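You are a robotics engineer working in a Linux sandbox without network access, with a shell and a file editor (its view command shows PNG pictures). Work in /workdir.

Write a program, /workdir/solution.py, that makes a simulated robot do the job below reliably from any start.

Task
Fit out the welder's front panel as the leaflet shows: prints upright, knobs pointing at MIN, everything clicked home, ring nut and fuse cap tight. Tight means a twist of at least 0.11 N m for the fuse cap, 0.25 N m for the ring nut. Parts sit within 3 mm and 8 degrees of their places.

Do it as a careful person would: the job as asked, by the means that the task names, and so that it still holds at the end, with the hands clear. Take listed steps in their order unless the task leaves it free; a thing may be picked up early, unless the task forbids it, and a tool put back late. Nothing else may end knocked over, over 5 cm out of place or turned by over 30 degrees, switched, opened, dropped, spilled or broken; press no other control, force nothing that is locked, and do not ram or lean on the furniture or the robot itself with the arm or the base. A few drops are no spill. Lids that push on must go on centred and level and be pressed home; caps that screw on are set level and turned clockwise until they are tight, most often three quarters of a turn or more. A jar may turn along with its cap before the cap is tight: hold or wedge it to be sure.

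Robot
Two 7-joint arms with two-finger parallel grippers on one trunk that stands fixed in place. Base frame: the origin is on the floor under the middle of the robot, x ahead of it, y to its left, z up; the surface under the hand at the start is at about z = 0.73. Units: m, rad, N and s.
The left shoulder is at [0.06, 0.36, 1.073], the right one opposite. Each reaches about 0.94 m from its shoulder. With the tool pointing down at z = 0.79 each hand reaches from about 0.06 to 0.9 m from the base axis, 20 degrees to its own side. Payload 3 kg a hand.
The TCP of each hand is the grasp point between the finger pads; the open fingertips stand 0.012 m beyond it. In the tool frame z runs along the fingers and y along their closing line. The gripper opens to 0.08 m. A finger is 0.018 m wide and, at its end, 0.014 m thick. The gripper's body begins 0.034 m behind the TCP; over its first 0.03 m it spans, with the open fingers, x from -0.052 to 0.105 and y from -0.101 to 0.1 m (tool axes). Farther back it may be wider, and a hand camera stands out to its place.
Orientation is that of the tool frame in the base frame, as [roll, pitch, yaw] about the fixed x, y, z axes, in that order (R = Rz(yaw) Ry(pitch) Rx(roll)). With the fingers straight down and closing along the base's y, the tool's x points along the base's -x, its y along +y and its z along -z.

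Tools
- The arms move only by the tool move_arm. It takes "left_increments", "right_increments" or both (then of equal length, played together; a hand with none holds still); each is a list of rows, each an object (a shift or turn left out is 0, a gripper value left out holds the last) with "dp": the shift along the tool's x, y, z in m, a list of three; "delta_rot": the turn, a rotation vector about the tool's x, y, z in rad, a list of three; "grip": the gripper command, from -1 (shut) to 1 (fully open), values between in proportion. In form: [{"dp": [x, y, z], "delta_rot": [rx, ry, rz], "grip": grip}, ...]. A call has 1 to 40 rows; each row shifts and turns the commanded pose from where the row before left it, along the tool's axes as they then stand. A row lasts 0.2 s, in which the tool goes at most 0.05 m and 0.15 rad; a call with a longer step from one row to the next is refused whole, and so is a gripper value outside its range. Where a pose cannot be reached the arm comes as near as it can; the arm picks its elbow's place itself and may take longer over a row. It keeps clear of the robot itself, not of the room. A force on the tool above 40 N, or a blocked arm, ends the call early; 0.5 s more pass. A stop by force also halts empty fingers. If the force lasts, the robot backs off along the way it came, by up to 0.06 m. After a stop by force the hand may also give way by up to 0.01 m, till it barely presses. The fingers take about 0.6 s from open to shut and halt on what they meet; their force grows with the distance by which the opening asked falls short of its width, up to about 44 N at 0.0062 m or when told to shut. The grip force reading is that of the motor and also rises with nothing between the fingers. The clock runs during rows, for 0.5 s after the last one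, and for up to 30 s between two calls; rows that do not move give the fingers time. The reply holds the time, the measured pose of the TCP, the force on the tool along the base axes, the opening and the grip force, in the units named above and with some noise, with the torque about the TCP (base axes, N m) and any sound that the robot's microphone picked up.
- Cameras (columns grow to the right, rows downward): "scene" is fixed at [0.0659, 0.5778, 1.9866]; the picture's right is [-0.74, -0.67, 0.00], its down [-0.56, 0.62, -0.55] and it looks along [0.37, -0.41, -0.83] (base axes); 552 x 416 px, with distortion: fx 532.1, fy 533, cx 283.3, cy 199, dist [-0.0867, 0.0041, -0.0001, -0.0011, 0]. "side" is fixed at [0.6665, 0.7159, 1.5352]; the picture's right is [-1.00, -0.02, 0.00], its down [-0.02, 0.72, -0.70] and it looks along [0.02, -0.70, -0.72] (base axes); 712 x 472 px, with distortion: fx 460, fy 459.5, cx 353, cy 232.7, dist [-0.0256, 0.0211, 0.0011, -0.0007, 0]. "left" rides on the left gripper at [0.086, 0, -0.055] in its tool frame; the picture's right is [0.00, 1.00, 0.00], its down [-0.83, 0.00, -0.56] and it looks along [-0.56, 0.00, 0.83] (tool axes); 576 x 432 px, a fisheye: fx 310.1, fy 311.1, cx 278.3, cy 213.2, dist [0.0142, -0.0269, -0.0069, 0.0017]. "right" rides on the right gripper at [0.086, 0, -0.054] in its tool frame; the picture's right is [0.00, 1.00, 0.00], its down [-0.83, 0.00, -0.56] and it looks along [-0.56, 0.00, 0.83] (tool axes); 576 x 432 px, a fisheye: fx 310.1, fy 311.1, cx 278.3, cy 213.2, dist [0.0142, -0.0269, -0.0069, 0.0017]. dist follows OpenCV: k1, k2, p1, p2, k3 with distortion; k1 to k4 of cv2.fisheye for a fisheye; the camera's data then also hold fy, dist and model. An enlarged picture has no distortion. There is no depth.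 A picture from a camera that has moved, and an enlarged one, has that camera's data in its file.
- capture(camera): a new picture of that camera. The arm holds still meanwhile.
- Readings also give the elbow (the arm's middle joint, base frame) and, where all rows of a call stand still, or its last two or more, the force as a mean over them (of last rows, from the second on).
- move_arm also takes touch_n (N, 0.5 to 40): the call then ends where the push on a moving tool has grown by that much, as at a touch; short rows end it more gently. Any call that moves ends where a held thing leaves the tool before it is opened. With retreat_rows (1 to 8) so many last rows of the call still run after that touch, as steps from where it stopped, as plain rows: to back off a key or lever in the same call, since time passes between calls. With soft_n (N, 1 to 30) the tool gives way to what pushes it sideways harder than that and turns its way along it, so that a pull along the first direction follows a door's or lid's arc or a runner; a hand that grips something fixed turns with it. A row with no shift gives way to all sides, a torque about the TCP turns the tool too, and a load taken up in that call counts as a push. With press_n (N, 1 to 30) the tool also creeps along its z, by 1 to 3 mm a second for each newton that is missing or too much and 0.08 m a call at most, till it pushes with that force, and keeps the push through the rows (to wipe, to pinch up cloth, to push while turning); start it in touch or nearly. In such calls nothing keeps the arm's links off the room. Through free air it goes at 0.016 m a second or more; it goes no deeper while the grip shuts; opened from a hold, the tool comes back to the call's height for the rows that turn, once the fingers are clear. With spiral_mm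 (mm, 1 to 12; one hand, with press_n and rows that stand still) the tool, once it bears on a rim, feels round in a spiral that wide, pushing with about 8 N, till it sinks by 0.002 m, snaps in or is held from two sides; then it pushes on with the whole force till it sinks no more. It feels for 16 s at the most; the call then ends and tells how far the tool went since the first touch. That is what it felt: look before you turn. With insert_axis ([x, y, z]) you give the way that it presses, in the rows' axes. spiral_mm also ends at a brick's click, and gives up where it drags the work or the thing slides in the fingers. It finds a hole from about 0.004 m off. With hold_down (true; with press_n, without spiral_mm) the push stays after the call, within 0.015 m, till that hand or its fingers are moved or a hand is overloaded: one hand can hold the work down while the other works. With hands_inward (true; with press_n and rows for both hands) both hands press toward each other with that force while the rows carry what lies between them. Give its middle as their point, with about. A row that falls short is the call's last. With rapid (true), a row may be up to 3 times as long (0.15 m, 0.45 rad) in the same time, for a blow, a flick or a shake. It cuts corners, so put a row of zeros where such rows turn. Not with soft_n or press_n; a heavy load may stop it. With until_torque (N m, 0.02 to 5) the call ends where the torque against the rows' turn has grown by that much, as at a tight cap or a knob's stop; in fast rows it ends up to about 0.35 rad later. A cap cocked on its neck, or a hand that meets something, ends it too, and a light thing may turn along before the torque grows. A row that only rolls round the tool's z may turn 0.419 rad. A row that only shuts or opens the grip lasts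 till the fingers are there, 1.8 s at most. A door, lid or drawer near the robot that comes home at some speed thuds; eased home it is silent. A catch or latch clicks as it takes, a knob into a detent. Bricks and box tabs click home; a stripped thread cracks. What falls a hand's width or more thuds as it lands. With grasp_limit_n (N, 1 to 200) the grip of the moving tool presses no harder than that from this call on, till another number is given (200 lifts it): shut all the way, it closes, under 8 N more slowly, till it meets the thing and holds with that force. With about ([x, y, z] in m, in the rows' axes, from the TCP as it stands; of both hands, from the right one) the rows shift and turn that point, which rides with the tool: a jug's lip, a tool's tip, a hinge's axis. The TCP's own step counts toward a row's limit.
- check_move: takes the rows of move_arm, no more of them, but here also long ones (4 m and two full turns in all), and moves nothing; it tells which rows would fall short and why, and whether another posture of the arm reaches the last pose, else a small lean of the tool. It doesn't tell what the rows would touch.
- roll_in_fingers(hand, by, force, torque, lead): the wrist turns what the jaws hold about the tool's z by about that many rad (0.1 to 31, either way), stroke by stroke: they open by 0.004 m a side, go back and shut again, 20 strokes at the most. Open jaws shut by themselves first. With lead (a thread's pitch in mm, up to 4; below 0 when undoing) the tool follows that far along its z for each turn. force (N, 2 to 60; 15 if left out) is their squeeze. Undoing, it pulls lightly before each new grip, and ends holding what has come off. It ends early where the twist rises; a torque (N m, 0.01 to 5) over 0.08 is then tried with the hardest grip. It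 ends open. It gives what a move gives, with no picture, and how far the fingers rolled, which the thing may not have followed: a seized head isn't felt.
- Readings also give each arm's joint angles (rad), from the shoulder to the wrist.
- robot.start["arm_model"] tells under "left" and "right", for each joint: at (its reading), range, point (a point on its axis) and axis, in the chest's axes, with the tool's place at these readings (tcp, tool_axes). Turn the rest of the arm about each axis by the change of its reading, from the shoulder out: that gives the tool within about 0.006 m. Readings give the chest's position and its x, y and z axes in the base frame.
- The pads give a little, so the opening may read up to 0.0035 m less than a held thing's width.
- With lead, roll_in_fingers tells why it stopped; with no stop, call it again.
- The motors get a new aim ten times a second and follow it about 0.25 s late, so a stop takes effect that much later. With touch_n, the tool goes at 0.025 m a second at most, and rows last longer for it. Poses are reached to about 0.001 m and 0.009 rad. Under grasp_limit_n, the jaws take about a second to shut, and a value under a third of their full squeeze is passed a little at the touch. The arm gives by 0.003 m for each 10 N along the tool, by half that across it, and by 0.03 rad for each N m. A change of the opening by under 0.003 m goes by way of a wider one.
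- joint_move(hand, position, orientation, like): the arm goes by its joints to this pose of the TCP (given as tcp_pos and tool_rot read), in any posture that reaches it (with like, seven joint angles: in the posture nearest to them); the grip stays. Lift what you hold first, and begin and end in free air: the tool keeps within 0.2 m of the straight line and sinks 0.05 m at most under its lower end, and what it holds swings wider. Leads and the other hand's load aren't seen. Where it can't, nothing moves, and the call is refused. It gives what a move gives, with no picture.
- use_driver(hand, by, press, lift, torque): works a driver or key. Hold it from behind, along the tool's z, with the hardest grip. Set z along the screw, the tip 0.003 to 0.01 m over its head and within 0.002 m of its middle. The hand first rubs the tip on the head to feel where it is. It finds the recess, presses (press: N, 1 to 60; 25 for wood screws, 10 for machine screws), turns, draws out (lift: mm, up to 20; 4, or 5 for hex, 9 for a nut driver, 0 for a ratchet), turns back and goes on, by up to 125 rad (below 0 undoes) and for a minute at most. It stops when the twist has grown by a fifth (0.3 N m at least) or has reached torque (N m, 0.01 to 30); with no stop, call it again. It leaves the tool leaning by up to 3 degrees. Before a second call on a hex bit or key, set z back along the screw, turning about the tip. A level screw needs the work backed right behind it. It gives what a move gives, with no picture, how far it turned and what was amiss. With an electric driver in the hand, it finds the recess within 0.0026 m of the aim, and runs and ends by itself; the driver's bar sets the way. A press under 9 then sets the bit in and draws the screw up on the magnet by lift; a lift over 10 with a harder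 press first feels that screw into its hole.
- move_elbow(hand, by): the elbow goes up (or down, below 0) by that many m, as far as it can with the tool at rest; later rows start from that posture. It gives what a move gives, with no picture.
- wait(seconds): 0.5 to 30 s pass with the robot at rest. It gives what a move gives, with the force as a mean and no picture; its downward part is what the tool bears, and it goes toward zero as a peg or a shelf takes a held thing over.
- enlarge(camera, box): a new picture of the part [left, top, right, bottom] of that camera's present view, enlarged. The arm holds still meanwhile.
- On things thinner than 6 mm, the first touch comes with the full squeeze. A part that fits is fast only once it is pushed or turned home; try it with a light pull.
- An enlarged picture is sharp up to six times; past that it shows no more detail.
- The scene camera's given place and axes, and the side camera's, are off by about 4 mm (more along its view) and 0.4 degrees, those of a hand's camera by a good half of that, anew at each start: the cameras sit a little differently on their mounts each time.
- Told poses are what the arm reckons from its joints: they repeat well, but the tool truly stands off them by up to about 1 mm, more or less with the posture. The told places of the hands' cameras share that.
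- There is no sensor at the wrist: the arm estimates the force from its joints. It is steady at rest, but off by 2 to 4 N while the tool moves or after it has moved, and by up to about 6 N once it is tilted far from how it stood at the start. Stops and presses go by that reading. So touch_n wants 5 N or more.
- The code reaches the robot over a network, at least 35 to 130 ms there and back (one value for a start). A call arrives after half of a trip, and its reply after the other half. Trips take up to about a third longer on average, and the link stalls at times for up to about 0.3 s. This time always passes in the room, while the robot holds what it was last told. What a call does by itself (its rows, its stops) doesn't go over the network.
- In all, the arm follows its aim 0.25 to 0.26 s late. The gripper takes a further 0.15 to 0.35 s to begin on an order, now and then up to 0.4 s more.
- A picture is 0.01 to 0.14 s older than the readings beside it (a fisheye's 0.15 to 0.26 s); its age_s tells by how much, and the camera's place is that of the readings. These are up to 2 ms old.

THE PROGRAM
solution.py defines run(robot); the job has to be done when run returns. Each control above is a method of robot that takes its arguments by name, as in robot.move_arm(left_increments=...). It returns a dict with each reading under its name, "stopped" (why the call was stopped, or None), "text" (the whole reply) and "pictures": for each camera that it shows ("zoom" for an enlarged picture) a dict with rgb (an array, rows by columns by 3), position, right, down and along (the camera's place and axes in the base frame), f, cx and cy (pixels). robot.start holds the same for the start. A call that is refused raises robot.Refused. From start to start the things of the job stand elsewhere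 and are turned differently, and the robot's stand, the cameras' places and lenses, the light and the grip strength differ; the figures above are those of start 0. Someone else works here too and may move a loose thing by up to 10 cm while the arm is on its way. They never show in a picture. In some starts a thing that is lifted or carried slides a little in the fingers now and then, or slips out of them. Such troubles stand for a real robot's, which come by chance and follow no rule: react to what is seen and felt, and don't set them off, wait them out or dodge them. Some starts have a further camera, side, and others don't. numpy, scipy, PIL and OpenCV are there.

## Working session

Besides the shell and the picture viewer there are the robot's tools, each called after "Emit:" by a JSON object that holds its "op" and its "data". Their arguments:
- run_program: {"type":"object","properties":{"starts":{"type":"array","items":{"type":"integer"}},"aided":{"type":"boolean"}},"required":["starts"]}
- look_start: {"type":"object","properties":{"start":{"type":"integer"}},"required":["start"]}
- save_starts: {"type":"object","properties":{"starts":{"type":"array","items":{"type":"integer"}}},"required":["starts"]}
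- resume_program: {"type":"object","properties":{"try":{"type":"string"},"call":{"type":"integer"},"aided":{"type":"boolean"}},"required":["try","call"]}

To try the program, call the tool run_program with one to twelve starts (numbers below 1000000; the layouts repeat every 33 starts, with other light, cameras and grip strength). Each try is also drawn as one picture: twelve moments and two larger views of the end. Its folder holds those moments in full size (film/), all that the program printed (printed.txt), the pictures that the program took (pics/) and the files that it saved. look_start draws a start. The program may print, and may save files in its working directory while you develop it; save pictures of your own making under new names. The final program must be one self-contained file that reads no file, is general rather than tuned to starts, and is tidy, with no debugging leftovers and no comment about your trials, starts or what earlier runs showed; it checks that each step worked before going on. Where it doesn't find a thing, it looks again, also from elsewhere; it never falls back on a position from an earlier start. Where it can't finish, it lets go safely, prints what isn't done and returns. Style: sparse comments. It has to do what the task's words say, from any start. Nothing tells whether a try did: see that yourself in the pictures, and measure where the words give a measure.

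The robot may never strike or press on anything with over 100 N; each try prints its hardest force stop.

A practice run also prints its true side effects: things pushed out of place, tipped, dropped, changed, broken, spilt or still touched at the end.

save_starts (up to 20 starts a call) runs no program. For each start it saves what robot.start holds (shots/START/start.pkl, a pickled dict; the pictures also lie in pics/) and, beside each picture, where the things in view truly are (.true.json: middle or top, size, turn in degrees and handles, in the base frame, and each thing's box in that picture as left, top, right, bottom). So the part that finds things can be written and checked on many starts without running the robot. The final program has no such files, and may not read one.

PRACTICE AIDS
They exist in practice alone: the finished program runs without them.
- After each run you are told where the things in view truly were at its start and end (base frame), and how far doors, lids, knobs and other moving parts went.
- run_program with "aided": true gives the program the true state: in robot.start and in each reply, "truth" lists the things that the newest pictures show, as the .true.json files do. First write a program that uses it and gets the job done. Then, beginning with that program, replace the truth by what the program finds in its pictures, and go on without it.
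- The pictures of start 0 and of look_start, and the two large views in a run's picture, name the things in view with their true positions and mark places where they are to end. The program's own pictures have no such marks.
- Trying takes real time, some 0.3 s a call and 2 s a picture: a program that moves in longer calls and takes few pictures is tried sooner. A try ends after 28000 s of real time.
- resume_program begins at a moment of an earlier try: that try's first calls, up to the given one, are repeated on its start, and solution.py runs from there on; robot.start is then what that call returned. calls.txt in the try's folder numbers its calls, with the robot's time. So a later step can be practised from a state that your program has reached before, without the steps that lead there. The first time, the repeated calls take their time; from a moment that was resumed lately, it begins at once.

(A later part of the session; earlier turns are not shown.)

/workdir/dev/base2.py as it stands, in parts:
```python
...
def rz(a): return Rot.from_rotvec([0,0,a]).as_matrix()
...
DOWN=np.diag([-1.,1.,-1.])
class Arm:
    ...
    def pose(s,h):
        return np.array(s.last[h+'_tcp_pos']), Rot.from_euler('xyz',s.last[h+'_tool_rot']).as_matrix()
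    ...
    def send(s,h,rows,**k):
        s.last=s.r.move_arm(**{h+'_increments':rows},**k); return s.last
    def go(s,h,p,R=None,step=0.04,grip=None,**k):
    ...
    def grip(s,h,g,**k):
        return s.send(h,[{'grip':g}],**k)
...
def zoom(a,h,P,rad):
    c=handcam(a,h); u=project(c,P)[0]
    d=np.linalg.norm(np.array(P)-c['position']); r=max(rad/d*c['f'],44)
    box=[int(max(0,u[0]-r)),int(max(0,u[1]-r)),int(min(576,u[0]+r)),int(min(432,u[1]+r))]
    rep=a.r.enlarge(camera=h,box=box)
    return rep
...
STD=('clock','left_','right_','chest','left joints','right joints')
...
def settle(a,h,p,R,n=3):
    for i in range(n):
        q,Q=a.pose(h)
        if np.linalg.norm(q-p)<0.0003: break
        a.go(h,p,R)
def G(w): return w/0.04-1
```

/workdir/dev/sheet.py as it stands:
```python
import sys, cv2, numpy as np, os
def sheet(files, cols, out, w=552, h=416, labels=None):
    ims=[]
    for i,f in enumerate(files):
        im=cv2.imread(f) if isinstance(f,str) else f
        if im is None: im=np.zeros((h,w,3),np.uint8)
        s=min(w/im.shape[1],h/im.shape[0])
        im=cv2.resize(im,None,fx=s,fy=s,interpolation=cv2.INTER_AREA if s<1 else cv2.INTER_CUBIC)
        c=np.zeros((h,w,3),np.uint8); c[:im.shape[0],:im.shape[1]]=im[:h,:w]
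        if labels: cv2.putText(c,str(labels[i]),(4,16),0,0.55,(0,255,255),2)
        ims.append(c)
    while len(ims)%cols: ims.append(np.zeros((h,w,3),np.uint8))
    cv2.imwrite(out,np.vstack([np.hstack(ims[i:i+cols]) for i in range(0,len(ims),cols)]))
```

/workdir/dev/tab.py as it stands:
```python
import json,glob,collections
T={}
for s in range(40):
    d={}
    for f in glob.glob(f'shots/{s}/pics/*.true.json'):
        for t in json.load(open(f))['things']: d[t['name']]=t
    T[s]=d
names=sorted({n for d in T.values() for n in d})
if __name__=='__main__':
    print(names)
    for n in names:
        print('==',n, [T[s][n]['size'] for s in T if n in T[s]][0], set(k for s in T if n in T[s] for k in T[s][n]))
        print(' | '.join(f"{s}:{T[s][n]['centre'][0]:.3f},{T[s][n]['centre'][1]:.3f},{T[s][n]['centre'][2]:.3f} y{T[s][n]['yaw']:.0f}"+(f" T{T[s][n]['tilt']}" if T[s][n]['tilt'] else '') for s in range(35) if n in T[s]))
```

View /workdir/view/a.png

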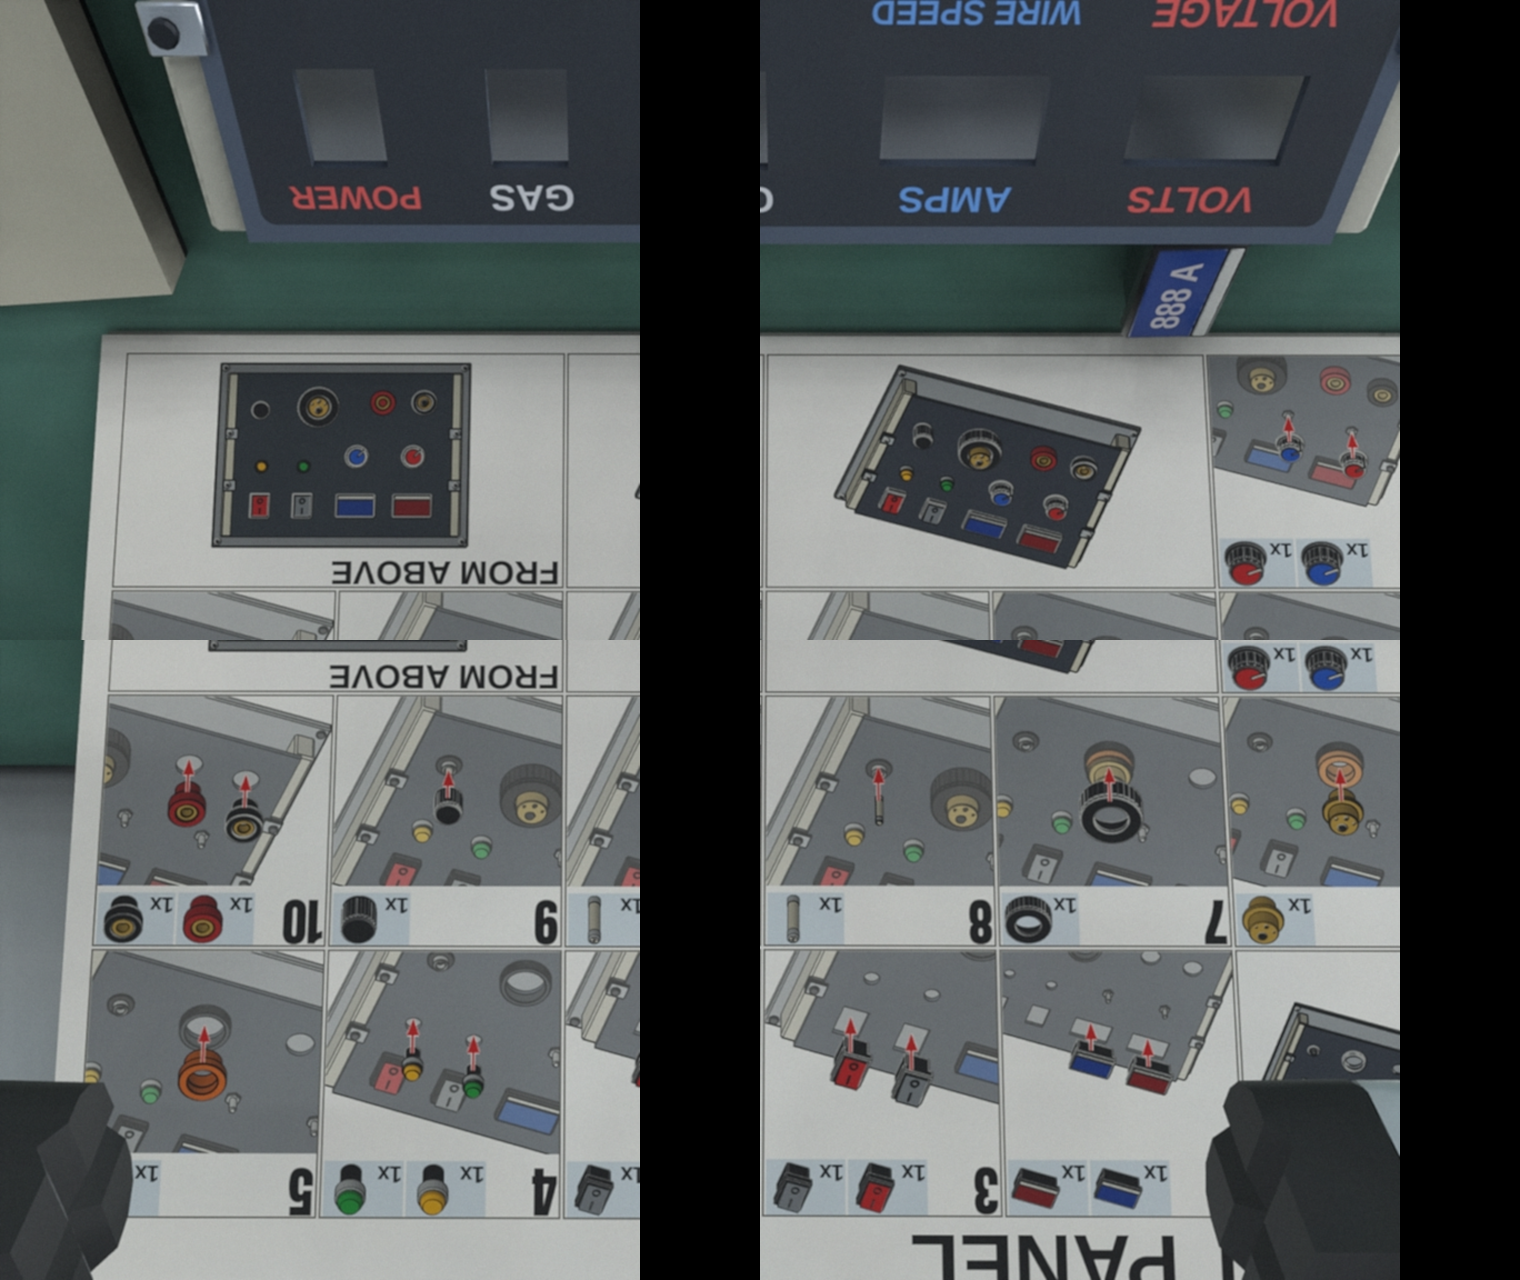

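```bash
cd /workdir; python3 -c "
import cv2
im=cv2.imread('runs/005_start0/pics/005_zoom.png'); print(im.shape)
s=im.shape[0]/640
c=im[int(355*s):int(555*s),int(205*s):int(480*s)][::-1,::-1]
cv2.imwrite('view/a.png',cv2.resize(c,None,fx=4.5,fy=4.5,interpolation=cv2.INTER_CUBIC))
"
```

```text
(576, 576, 3)
```

View /workdir/view/a.png

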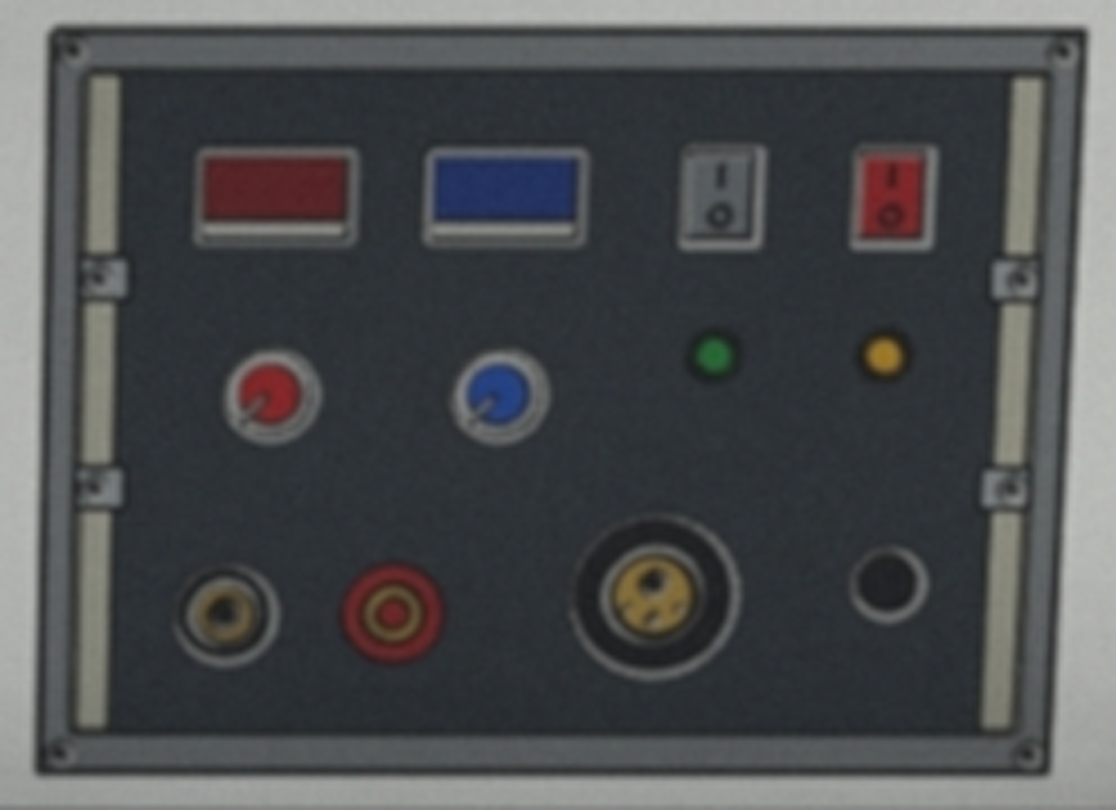

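```bash
cd /workdir
cat dev/base2.py > solution.py; cat >> solution.py <<'EOF'
def short(tag,r,h):
    print(tag,'z',round(r[h+'_tcp_pos'][2]*1000,1),'F',r[h+'_force'],'op',r[h+'_opening'],r.get('heard'),r.get('the %s tool went since the first touch'%h),(r['stopped'] or '')[:60])
def run(robot):
    a=Arm(robot)
    T={t['name']:t for t in robot.start['truth']}
    C=np.array([0.6598,-0.0696,0.771])
    def hole(u,v): return C+np.array([v,-u,0])/1000
    import time
    for rows in ([{'dp':[0,0,0.1]}],[{'dp':[0,0,0.1]},{'dp':[-0.5,0,0]},{'dp':[0.5,0,0]}],[{'delta_rot':[0,0,1.5]}]*3):
        t0=time.time(); r=robot.check_move(right_increments=rows); print(time.time()-t0,{k:v for k,v in r.items() if not k.startswith(STD)})
    a.go('left',[0.45,0.35,1.0],DOWN); a.go('right',[0.45,-0.35,1.0],DOWN)
    jobs=[('left','volt meter',(-88,66),17.5,0,0.030,90),('left','gas rocker',(48,66),17.5,0,0.025,0),('right','insulating bush',(32,-60),15,10,0.039,None),('right','torch connector',(32,-60),24,18,0.026,None),
          ('right','ring nut',(32,-60),8,26,0.052,None),('left','voltage knob',(-88,4),6,14,0.024,None)]
    last='left'
    for h,n,uv,tip,clear,w,ang in jobs:
        if h!=last: a.go(last,[0.45,0.35 if last=='left' else -0.35,1.0],DOWN)
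        last=h
        for k in range(2):
            t=T[n]; c=np.array(t['centre']); foot=t['foot_top_z'][0]; d=(tip+12)/1000
            if ang is None: y0=0 if n not in('torch connector','voltage knob') else (t['yaw']+90+180)%360-180; y0/=2; y1=-y0
            else:
                y1=-ang; y0=(t['yaw']+90+y1+180)%360-180
            if n=='torch connector': y0,y1=100,100-(t['yaw']+90)
            R0,R1=rz(math.radians(y0))@DOWN,rz(math.radians(y1))@DOWN
            a.go(h,[c[0],c[1],0.88],DOWN,grip=min(1,G(w+0.012))); a.go(h,[c[0],c[1],0.83],R0)
            T.update({t['name']:t for t in robot.capture(camera=h)['truth']})
        g=np.array([c[0],c[1],foot+d]); a.go(h,g+[0,0,0.02],R0); a.go(h,g,R0,step=0.01); settle(a,h,g,R0)
        r=a.grip(h,-1); short('grip '+n+str((y0,y1)),r,h)
        a.go(h,[c[0],c[1],0.88],R0); a.go(h,[c[0],c[1],0.88],DOWN)
        q=hole(*uv)+[0,0,d+clear/1000+0.004]
        a.go(h,[q[0],q[1],0.88],R1); a.go(h,q,R1,step=0.02); settle(a,h,q,R1)
        zoom(a,h,q-[0,0,0.025],0.035)
        r=a.send(h,[{}]*10,press_n=12 if n in('ring nut',) else 25,spiral_mm=3); short(' spiral',r,h)
        zoom(a,h,np.array(r[h+'_tcp_pos'])-[0,0,0.02],0.035)
        if n in('ring nut','fuse cap'):
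            for k in range(3):
                r=a.last=robot.roll_in_fingers(hand=h,by=12,force=30,torque=0.35,lead=2); short(' roll',r,h); print(r['fingers rolled'])
                if 'twist' in r['text'] or 'tight' in r['text']: break
        a.grip(h,min(1,G(w+0.012))); p,R=a.pose(h); a.go(h,p+[0,0,0.05],R); r=zoom(a,h,hole(*uv)+[0,0,0.01],0.035)
        print([(t['name'],t['centre'],t['yaw'],t['foot_top_z']) for t in robot.capture(camera=h)['truth'] if t['name']==n])
        a.go(h,[p[0],p[1],0.88],DOWN)
EOF
```

```text
(no output)
```

Emit:
{"op": "run_program", "data": {"starts": [0], "aided": true}}

```text
start 0: the program ran to its end; ended at 319 s after 169 calls; force stops 0; side effects: none; picture: runs/010_start0/film.png
truly, at the start (base frame, m): insulating bush middle [0.579, -0.497, 0.741], turned 100.0 degrees; torch connector middle [0.521, -0.253, 0.748], turned 121.0 degrees; panel fuse middle [0.625, -0.324, 0.75], turned -85.0 degrees; volt meter middle [0.516, 0.024, 0.742], turned 73.0 degrees; amp meter middle [0.789, 0.029, 0.747], turned -177.0 degrees; gas rocker middle [0.498, 0.334, 0.745], turned -20.0 degrees; power rocker middle [0.851, 0.372, 0.745], turned 32.0 degrees; voltage knob middle [0.594, 0.161, 0.763], turned -1.0 degrees; speed knob middle [0.596, 0.318, 0.763], turned -91.0 degrees; ready lens middle [0.554, -0.351, 0.745], turned -150.0 degrees; overheat lens middle [0.462, -0.425, 0.745], turned -9.0 degrees; minus terminal middle [0.874, 0.205, 0.745], turned 99.0 degrees; plus terminal middle [0.492, 0.174, 0.745], turned 43.0 degrees; ring nut middle [0.766, -0.343, 0.765], turned -85.0 degrees; fuse cap middle [0.642, -0.408, 0.765], turned -69.0 degrees; control parts board middle [0.667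, 0.238, 0.742], turned -91.0 degrees
truly, at the end (base frame, m): insulating bush middle [0.6, -0.102, 0.777], turned 102.0 degrees; torch connector middle [0.601, -0.103, 0.788], turned -90.0 degrees; panel fuse middle [0.625, -0.324, 0.75], turned -85.0 degrees; volt meter middle [0.726, 0.018, 0.766], turned -91.0 degrees; amp meter middle [0.789, 0.029, 0.747], turned -177.0 degrees; gas rocker middle [0.717, -0.11, 0.785], turned -90.0 degrees; power rocker middle [0.851, 0.372, 0.745], turned 32.0 degrees; voltage knob middle [0.664, 0.018, 0.782], turned -89.0 degrees; speed knob middle [0.596, 0.318, 0.763], turned -91.0 degrees; ready lens middle [0.554, -0.351, 0.745], turned -150.0 degrees; overheat lens middle [0.462, -0.425, 0.745], turned -9.0 degrees; minus terminal middle [0.874, 0.205, 0.745], turned 99.0 degrees; plus terminal middle [0.492, 0.174, 0.745], turned 43.0 degrees; ring nut middle [0.6, -0.102, 0.785], turned -96.0 degrees; fuse cap middle [0.642, -0.408, 0.765], turned -69.0 degrees; control parts board middle [0.667, 0.238, 0.742], turned -91.0 degrees
_z': [0.73, 0.76]}, {'name': 'ring nut', 'centre': [0.766, -0.343, 0.765], 'size': [0.052, 0.052, 0.022], 'yaw': -85.0, 'tilt': 0, 'foot_top_z': [0.754, 0.776]}, {'name': 'fuse cap', 'centre': [0.642, -0.408, 0.765], 'size': [0.023, 0.023, 0.023], 'yaw': -69.0, 'tilt': 0, 'foot_top_z': [0.754, 0.777]}, {'name': 'control parts board', 'centre': [0.667, 0.238, 0.742], 'size': [0.21, 0.2, 0.024], 'yaw': -91.0, 'tilt': 0, 'foot_top_z': [0.73, 0.754]}], 'pictures': {}}
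grip volt meter(73.0, -90) z 759.0 F [0.1, 1.2, 3.0] op 0.029 None None 
 spiral z 783.1 F [-0.2, -1.3, 1.9] op 0.029 snap [0.0003, 0.0027, -0.0158] stopped in row 10 (left hand): it sank and bears again, or i
[('volt meter', [0.726, 0.018, 0.766], -91.0, [0.754, 0.778])]
grip gas rocker(70.0, 0) z 759.1 F [2.2, -0.1, 0.2] op 0.024 None None 
go left [ 0.7258 -0.1176  0.88  ] [-7.1 10.4  1.2] None
go left [ 0.7258 -0.1176  0.8045] [-7.8  9.7 67. ] None
go left [ 0.7258 -0.1176  0.8045] [-7.9 10.1 55.7] None
go left [ 0.7258 -0.1176  0.8045] [-7.7  8.2 46.9] None
go left [ 0.7258 -0.1176  0.8045] [-7.8  8.4 42.4] None
 spiral z 821.0 F [1.2, -0.6, 0.2] op 0.024 None None 
[('gas rocker', [0.717, -0.11, 0.785], -90.0, [0.77, 0.799])]
grip insulating bush(0.0, -0.0) z 756.8 F [-0.9, 1.3, 0.1] op 0.0372 None None 
 spiral z 792.7 F [-2.0, 1.0, 1.9] op 0.0372 None [0.0008, -0.0005, -0.0001] stopped in row 10 (right hand): it sank and bears again, or 
[('insulating bush', [0.601, -0.102, 0.777], 103.0, [0.766, 0.788])]
grip torch connector(100, -111.0) z 765.4 F [0.4, 0.7, 0.4] op 0.0254 None None 
 spiral z 805.5 F [-0.8, 1.0, 0.7] op 0.0254 None [0.0014, 0.0003, -0.018] stopped in row 10 (right hand): it sank and bears again, or 
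[('torch connector', [0.601, -0.103, 0.788], -90.0, [0.77, 0.806])]
grip ring nut(0.0, -0.0) z 773.5 F [-1.3, 1.2, -0.1] op 0.0512 None None 
 spiral z 799.1 F [-0.9, 0.9, 0.9] op 0.0512 None [0.0, 0.0, 0.0001] stopped in row 10 (right hand): it sank and bears again, or 
 roll z 795.9 F [-2.1, 3.1, 1.1] op 0.0652 None None 
12.008
 roll z 793.7 F [-1.9, 1.9, 1.5] op 0.066 None None the twist at the wrist rose to the torque asked for
6.981
[('ring nut', [0.6, -0.102, 0.785], -96.0, [0.774, 0.796])]
grip voltage knob(44.5, -44.5) z 772.2 F [0.0, -1.5, 1.0] op 0.0232 None None 
 spiral z 791.4 F [0.5, -1.5, 1.6] op 0.0232 snap [-0.0004, 0.0011, -0.0109] stopped in row 10 (left hand): it sank and bears again, or i
[('voltage knob', [0.664, 0.018, 0.782], -89.0, [0.773, 0.792])]
```

```bash
cd /workdir; head -3 runs/010_start0/printed.txt | sed "s/'truth': \[.*\], 'pictures'/.../" | cut -c1-1500; python3 -c "
import sys; sys.path.insert(0,'dev')
from sheet import sheet
import glob
fs=sorted(glob.glob('runs/010_start0/pics/*_zoom.png'),key=lambda f:int(f.split('/')[-1].split('_')[0]))
sheet(fs,6,'view/a.png',300,300)
"
```

```text
0.21198439598083496 {'stopped': None, 'text': 'every row is in reach', 'every row is in reach': '', ...: {}}
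0.7678005695343018 {'stopped': None, 'text': 'right hand would fall short: row 2, 3 (row 2: the arm is stretched; short by 0.228 m and 0.0 rad; another posture of the arm reaches the last pose)', 'right hand would fall short': 'row 2, 3 (row 2: the arm is stretched; short by 0.228 m and 0.0 rad; another posture of the arm reaches the last pose)', ...: {}}
0.6826481819152832 {'stopped': None, 'text': 'right hand would fall short: row 2, 3 (row 2: joint 2, 7 at its end (1 is at the shoulder); short by 0.002 m and 0.192 rad; another posture of the arm reaches the last pose)', 'right hand would fall short': 'row 2, 3 (row 2: joint 2, 7 at its end (1 is at the shoulder); short by 0.002 m and 0.192 rad; another posture of the arm reaches the last pose)', ...: {}}
```

View /workdir/view/a.png

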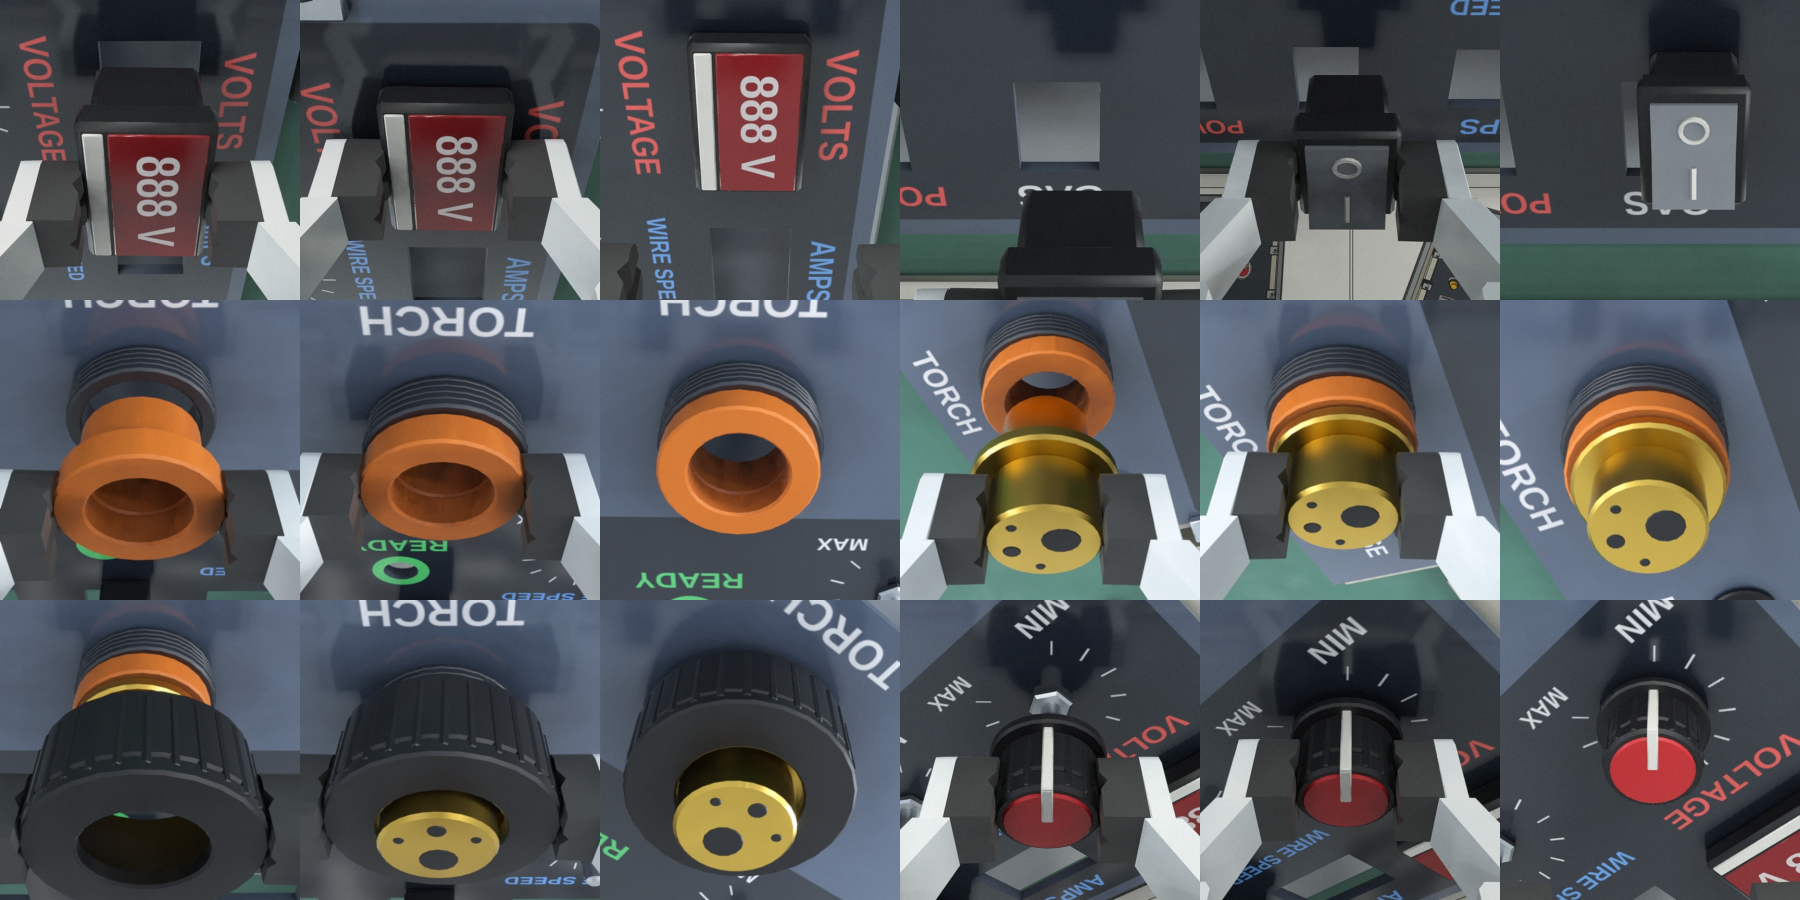

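```bash
cd /workdir
python3 - <<'EOF'
import sys; sys.path.insert(0,'dev')
from tab import T,names
import numpy as np,cv2
print(names)
im=np.full((900,1500,3),255,np.uint8)
def px(x,y): return int((0.7-y)*1000),int((1.1-x)*1000)
for x in np.arange(.3,1.11,.1): cv2.line(im,px(x,.7),px(x,-.8),(220,220,220)); cv2.putText(im,'%.1f'%x,px(x,.7),0,.5,0)
for y in np.arange(-.8,.71,.1): cv2.line(im,px(.3,y),px(1.1,y),(220,220,220)); cv2.putText(im,'%.1f'%y,px(.28,y),0,.5,0)
for s in (1,-1): cv2.circle(im,px(.06,.36*s),795,(0,150,0))
L=[]
for s in range(33):
    lf=[t for n,t in T[s].items() if 'leaflet' in n]
    if lf: L.append((s,lf[0]['centre'][:2],lf[0]['yaw']))
    for n,t in T[s].items():
        if 'board' in n or 'leaflet' in n: continue
        k=n.split()[0][:2]+n.split()[1][0]
        cv2.putText(im,k,px(t['centre'][0]-.003,t['centre'][1]+.01),0,.4,(200,0,0) if t['foot_top_z'][0]>.75 else (0,0,200) if t['tilt'] else (0,0,0))
cv2.imwrite('view/a.png',im); print(L)
for n in names:
    if 'board' in n: print(n,[(s,T[s][n]['centre'][:2],T[s][n]['yaw']) for s in range(33) if n in T[s]][:8])
EOF
```

```text
['amp meter', 'control parts board', 'fuse cap', 'gas rocker', 'insulating bush', 'minus terminal', 'overheat lens', 'panel fuse', 'plus terminal', 'power rocker', 'ready lens', 'ring nut', 'speed knob', 'torch connector', 'torch parts board', 'volt meter', 'voltage knob']
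[]
control parts board [(0, [0.667, 0.238], -91.0), (1, [0.65, 0.28], -90.0), (2, [0.7, 0.23], -90.0), (3, [0.65, 0.23], -90.0), (4, [0.7, 0.28], -90.0), (5, [0.65, 0.13], -90.0), (6, [0.65, 0.23], -90.0), (7, [0.7, 0.13], -90.0)]
torch parts board [(8, [0.617, -0.374], -92.0), (11, [0.65, -0.27], -90.0), (14, [0.698, -0.335], -99.0), (19, [0.741, -0.49], -85.0), (28, [0.737, -0.356], -83.0), (32, [0.656, -0.279], -92.0)]
```

View /workdir/view/a.png

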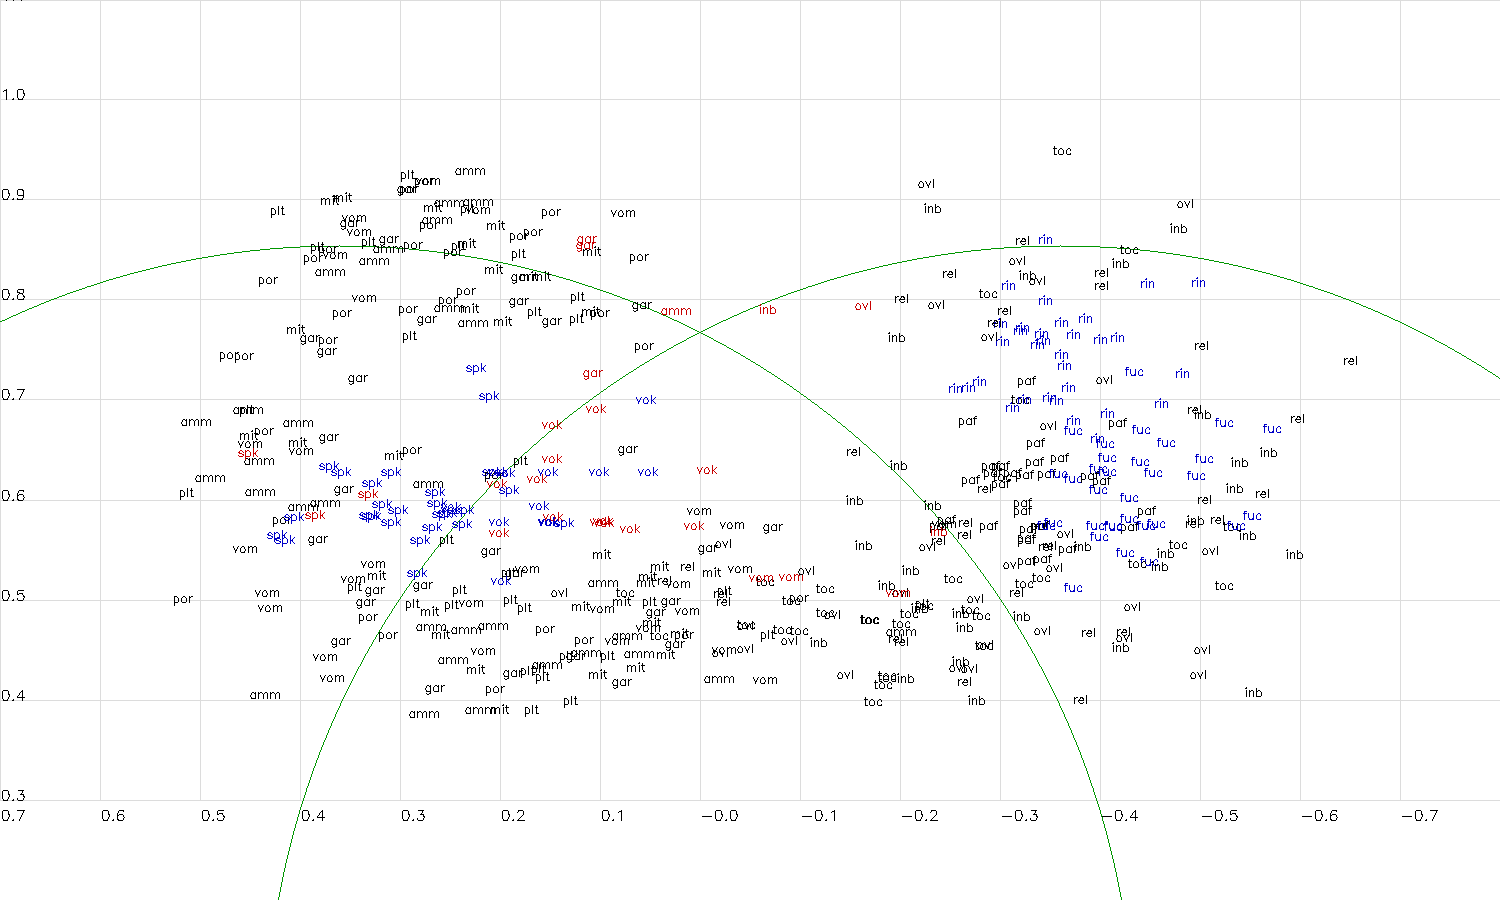

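```bash
mkdir -p /workdir/src; cd /workdir; df -h . | tail -1
cat > src/a_core.py <<'EOF'
"""Fits out the welder's front panel, following the leaflet's steps."""
import math

import cv2
import numpy as np
from scipy import ndimage
from scipy.optimize import least_squares
from scipy.spatial.transform import Rotation

MM = 0.001
DEG = math.pi / 180
TABLE_Z = 0.73
HANDS = ("left", "right")
DOWN = np.diag([-1.0, 1.0, -1.0])
SHOULDER = {"left": np.array([0.06, 0.36, 1.073]), "right": np.array([0.06, -0.36, 1.073])}
SIDE = {"left": 1, "right": -1}
CAMERA_PITCH = 0.596


class Trouble(Exception):
    """A step did not work out; the caller may look again and retry."""


# ---------------------------------------------------------------- geometry

def turn(vector):
    return cv2.Rodrigues(np.asarray(vector, float))[0]


def turn_of(matrix):
    return Rotation.from_matrix(matrix).as_rotvec()


def yawed(angle):
    return turn([0, 0, angle])


def frame(position=(0, 0, 0), rotation=np.eye(3)):
    pose = np.eye(4)
    pose[:3, :3], pose[:3, 3] = rotation, position
    return pose


def inverse(pose):
    return frame(-pose[:3, :3].T @ pose[:3, 3], pose[:3, :3].T)


def apply(pose, points):
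    return np.asarray(points) @ pose[:3, :3].T + pose[:3, 3]


def shifted(pose, shift):
    return frame(pose[:3, 3] + shift, pose[:3, :3])


def raised(pose, height):
    return shifted(pose, [0, 0, height])


def wrap(angle):
    return (angle + math.pi) % (2 * math.pi) - math.pi


def tilt_of(pose):
    return math.acos(np.clip(pose[2, 2], -1, 1))


def lean_and_yaw(rotation):
    """Splits a rotation into a lean (rotation vector) that follows a turn about the vertical."""
    axis = np.array([-rotation[1, 2], rotation[0, 2], 0.0])
    size = np.linalg.norm(axis)
    lean = axis / size * math.atan2(size, rotation[2, 2]) if size > 1e-9 else np.zeros(3)
    flat = turn(-lean) @ rotation
    return lean, math.atan2(flat[1, 0], flat[0, 0])


# ---------------------------------------------------------------- arms

class Arm:
    def __init__(self, robot, name):
        self.robot, self.name = robot, name
        self.reply = robot.start
        self.lens = robot.start["pictures"][name]
        self.mount = inverse(self.pose) @ camera_frame(self.lens)
        self.correction = np.zeros(6)

    @property
    def pose(self):
        rotation = Rotation.from_euler("xyz", self.reply[self.name + "_tool_rot"]).as_matrix()
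        return frame(self.reply[self.name + "_tcp_pos"], rotation)

    @property
    def opening(self):
        return self.reply[self.name + "_opening"]

    def roll_centre(self, pose):
        """The tool's yaw at which the wrist is in the middle of its range."""
        ahead = pose[:3, 3] - SHOULDER[self.name]
        return math.atan2(ahead[1], ahead[0]) - SIDE[self.name] * 45 * DEG

    def attitude(self, pose):
        lean, yaw = lean_and_yaw(pose[:3, :3] @ DOWN)
        centre = self.roll_centre(pose)
        return np.array([lean[0], lean[1], centre + wrap(yaw - centre)])

    def path(self, poses, step=0.04):
        """Poses one row apart through the given ones, never turning through the wrist's stop."""
        path = [poses[0]]
        for a, b in zip(poses, poses[1:]):
            start = self.attitude(a)
            change = self.attitude(b) - start
            shift = b[:3, 3] - a[:3, 3]
            angle = np.linalg.norm(change[:2]) + abs(change[2])
            count = max(1, math.ceil(np.linalg.norm(shift) / step), math.ceil(angle / 0.14))
            for share in np.arange(1, count + 1) / count:
                x, y, yaw = start + share * change
                path.append(frame(a[:3, 3] + share * shift, turn([x, y, 0]) @ yawed(yaw) @ DOWN))
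        return path

    @staticmethod
    def rows(path):
        steps = [inverse(a) @ b for a, b in zip(path, path[1:])]
        return [{"dp": s[:3, 3].tolist(), "delta_rot": turn_of(s[:3, :3]).tolist()} for s in steps]

    def send(self, rows, **options):
        self.reply = self.robot.move_arm(**{self.name + "_increments": rows}, **options)
        return self.reply

    def move(self, *poses, step=0.04, **options):
        """Goes through the poses; returns whether the last one was reached."""
        rows = self.rows(self.path([self.pose, *poses], step))
        for first in range(0, len(rows), 40):
            if self.send(rows[first:first + 40], **options)["stopped"]:
                return False
        return self.near(poses[-1], 8 * MM, 0.06)

    def near(self, pose, distance, angle):
        off = inverse(self.pose) @ pose
        return np.linalg.norm(off[:3, 3]) < distance and np.linalg.norm(turn_of(off[:3, :3])) < angle

    def settle(self, pose):
        for _ in range(3):
            if self.near(pose, 0.3 * MM, 0.005):
                break
            self.move(pose)
        return self.near(pose, 1.5 * MM, 0.02)

    def open(self, width):
        self.send([{"grip": min(1.0, width / 0.04 - 1)}])

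    def looking(self, position, heading, slant):
        """The tool pose that puts the camera there, slanted from the vertical toward the heading."""
        rotation = yawed(heading) @ turn([0, CAMERA_PITCH - slant, 0]) @ DOWN
        return frame(np.asarray(position) - rotation @ self.mount[:3, 3], rotation)


def camera_frame(picture):
    axes = np.column_stack([picture["right"], picture["down"], picture["along"]])
    left, _, right = np.linalg.svd(axes)
    return frame(picture["position"], left @ right)
EOF
cat src/a_core.py > solution.py; cat >> solution.py <<'EOF'
def run(robot):
    arms={h:Arm(robot,h) for h in HANDS}
    def park(a): a.move(frame([0.30,SIDE[a.name]*0.50,1.05],DOWN))
    for a in arms.values(): a.move(raised(a.pose,max(0,1.02-a.pose[2,3]))); park(a)
    log=[]
    for a in arms.values():
        for i,y in enumerate((0.53,0.32,0.11)):
            for x,sl in ((0.43,14),(0.56,24),(0.68,34))[::1 if i%2==0 else -1]:
                p=a.looking([x,SIDE[a.name]*y,1.06],0,sl*DEG)
                if not a.move(p): print('short',a.name,x,y,np.round(a.pose[:3,3]-p[:3,3],3))
                r=robot.capture(camera=a.name)
                log.append({k:v for k,v in r.items() if k not in('pictures','text')})
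        park(a)
    import pickle; pickle.dump(log,open('log.pkl','wb'))
EOF
```

```text
/dev/vda        252G  1.8G   80G   3% /
```

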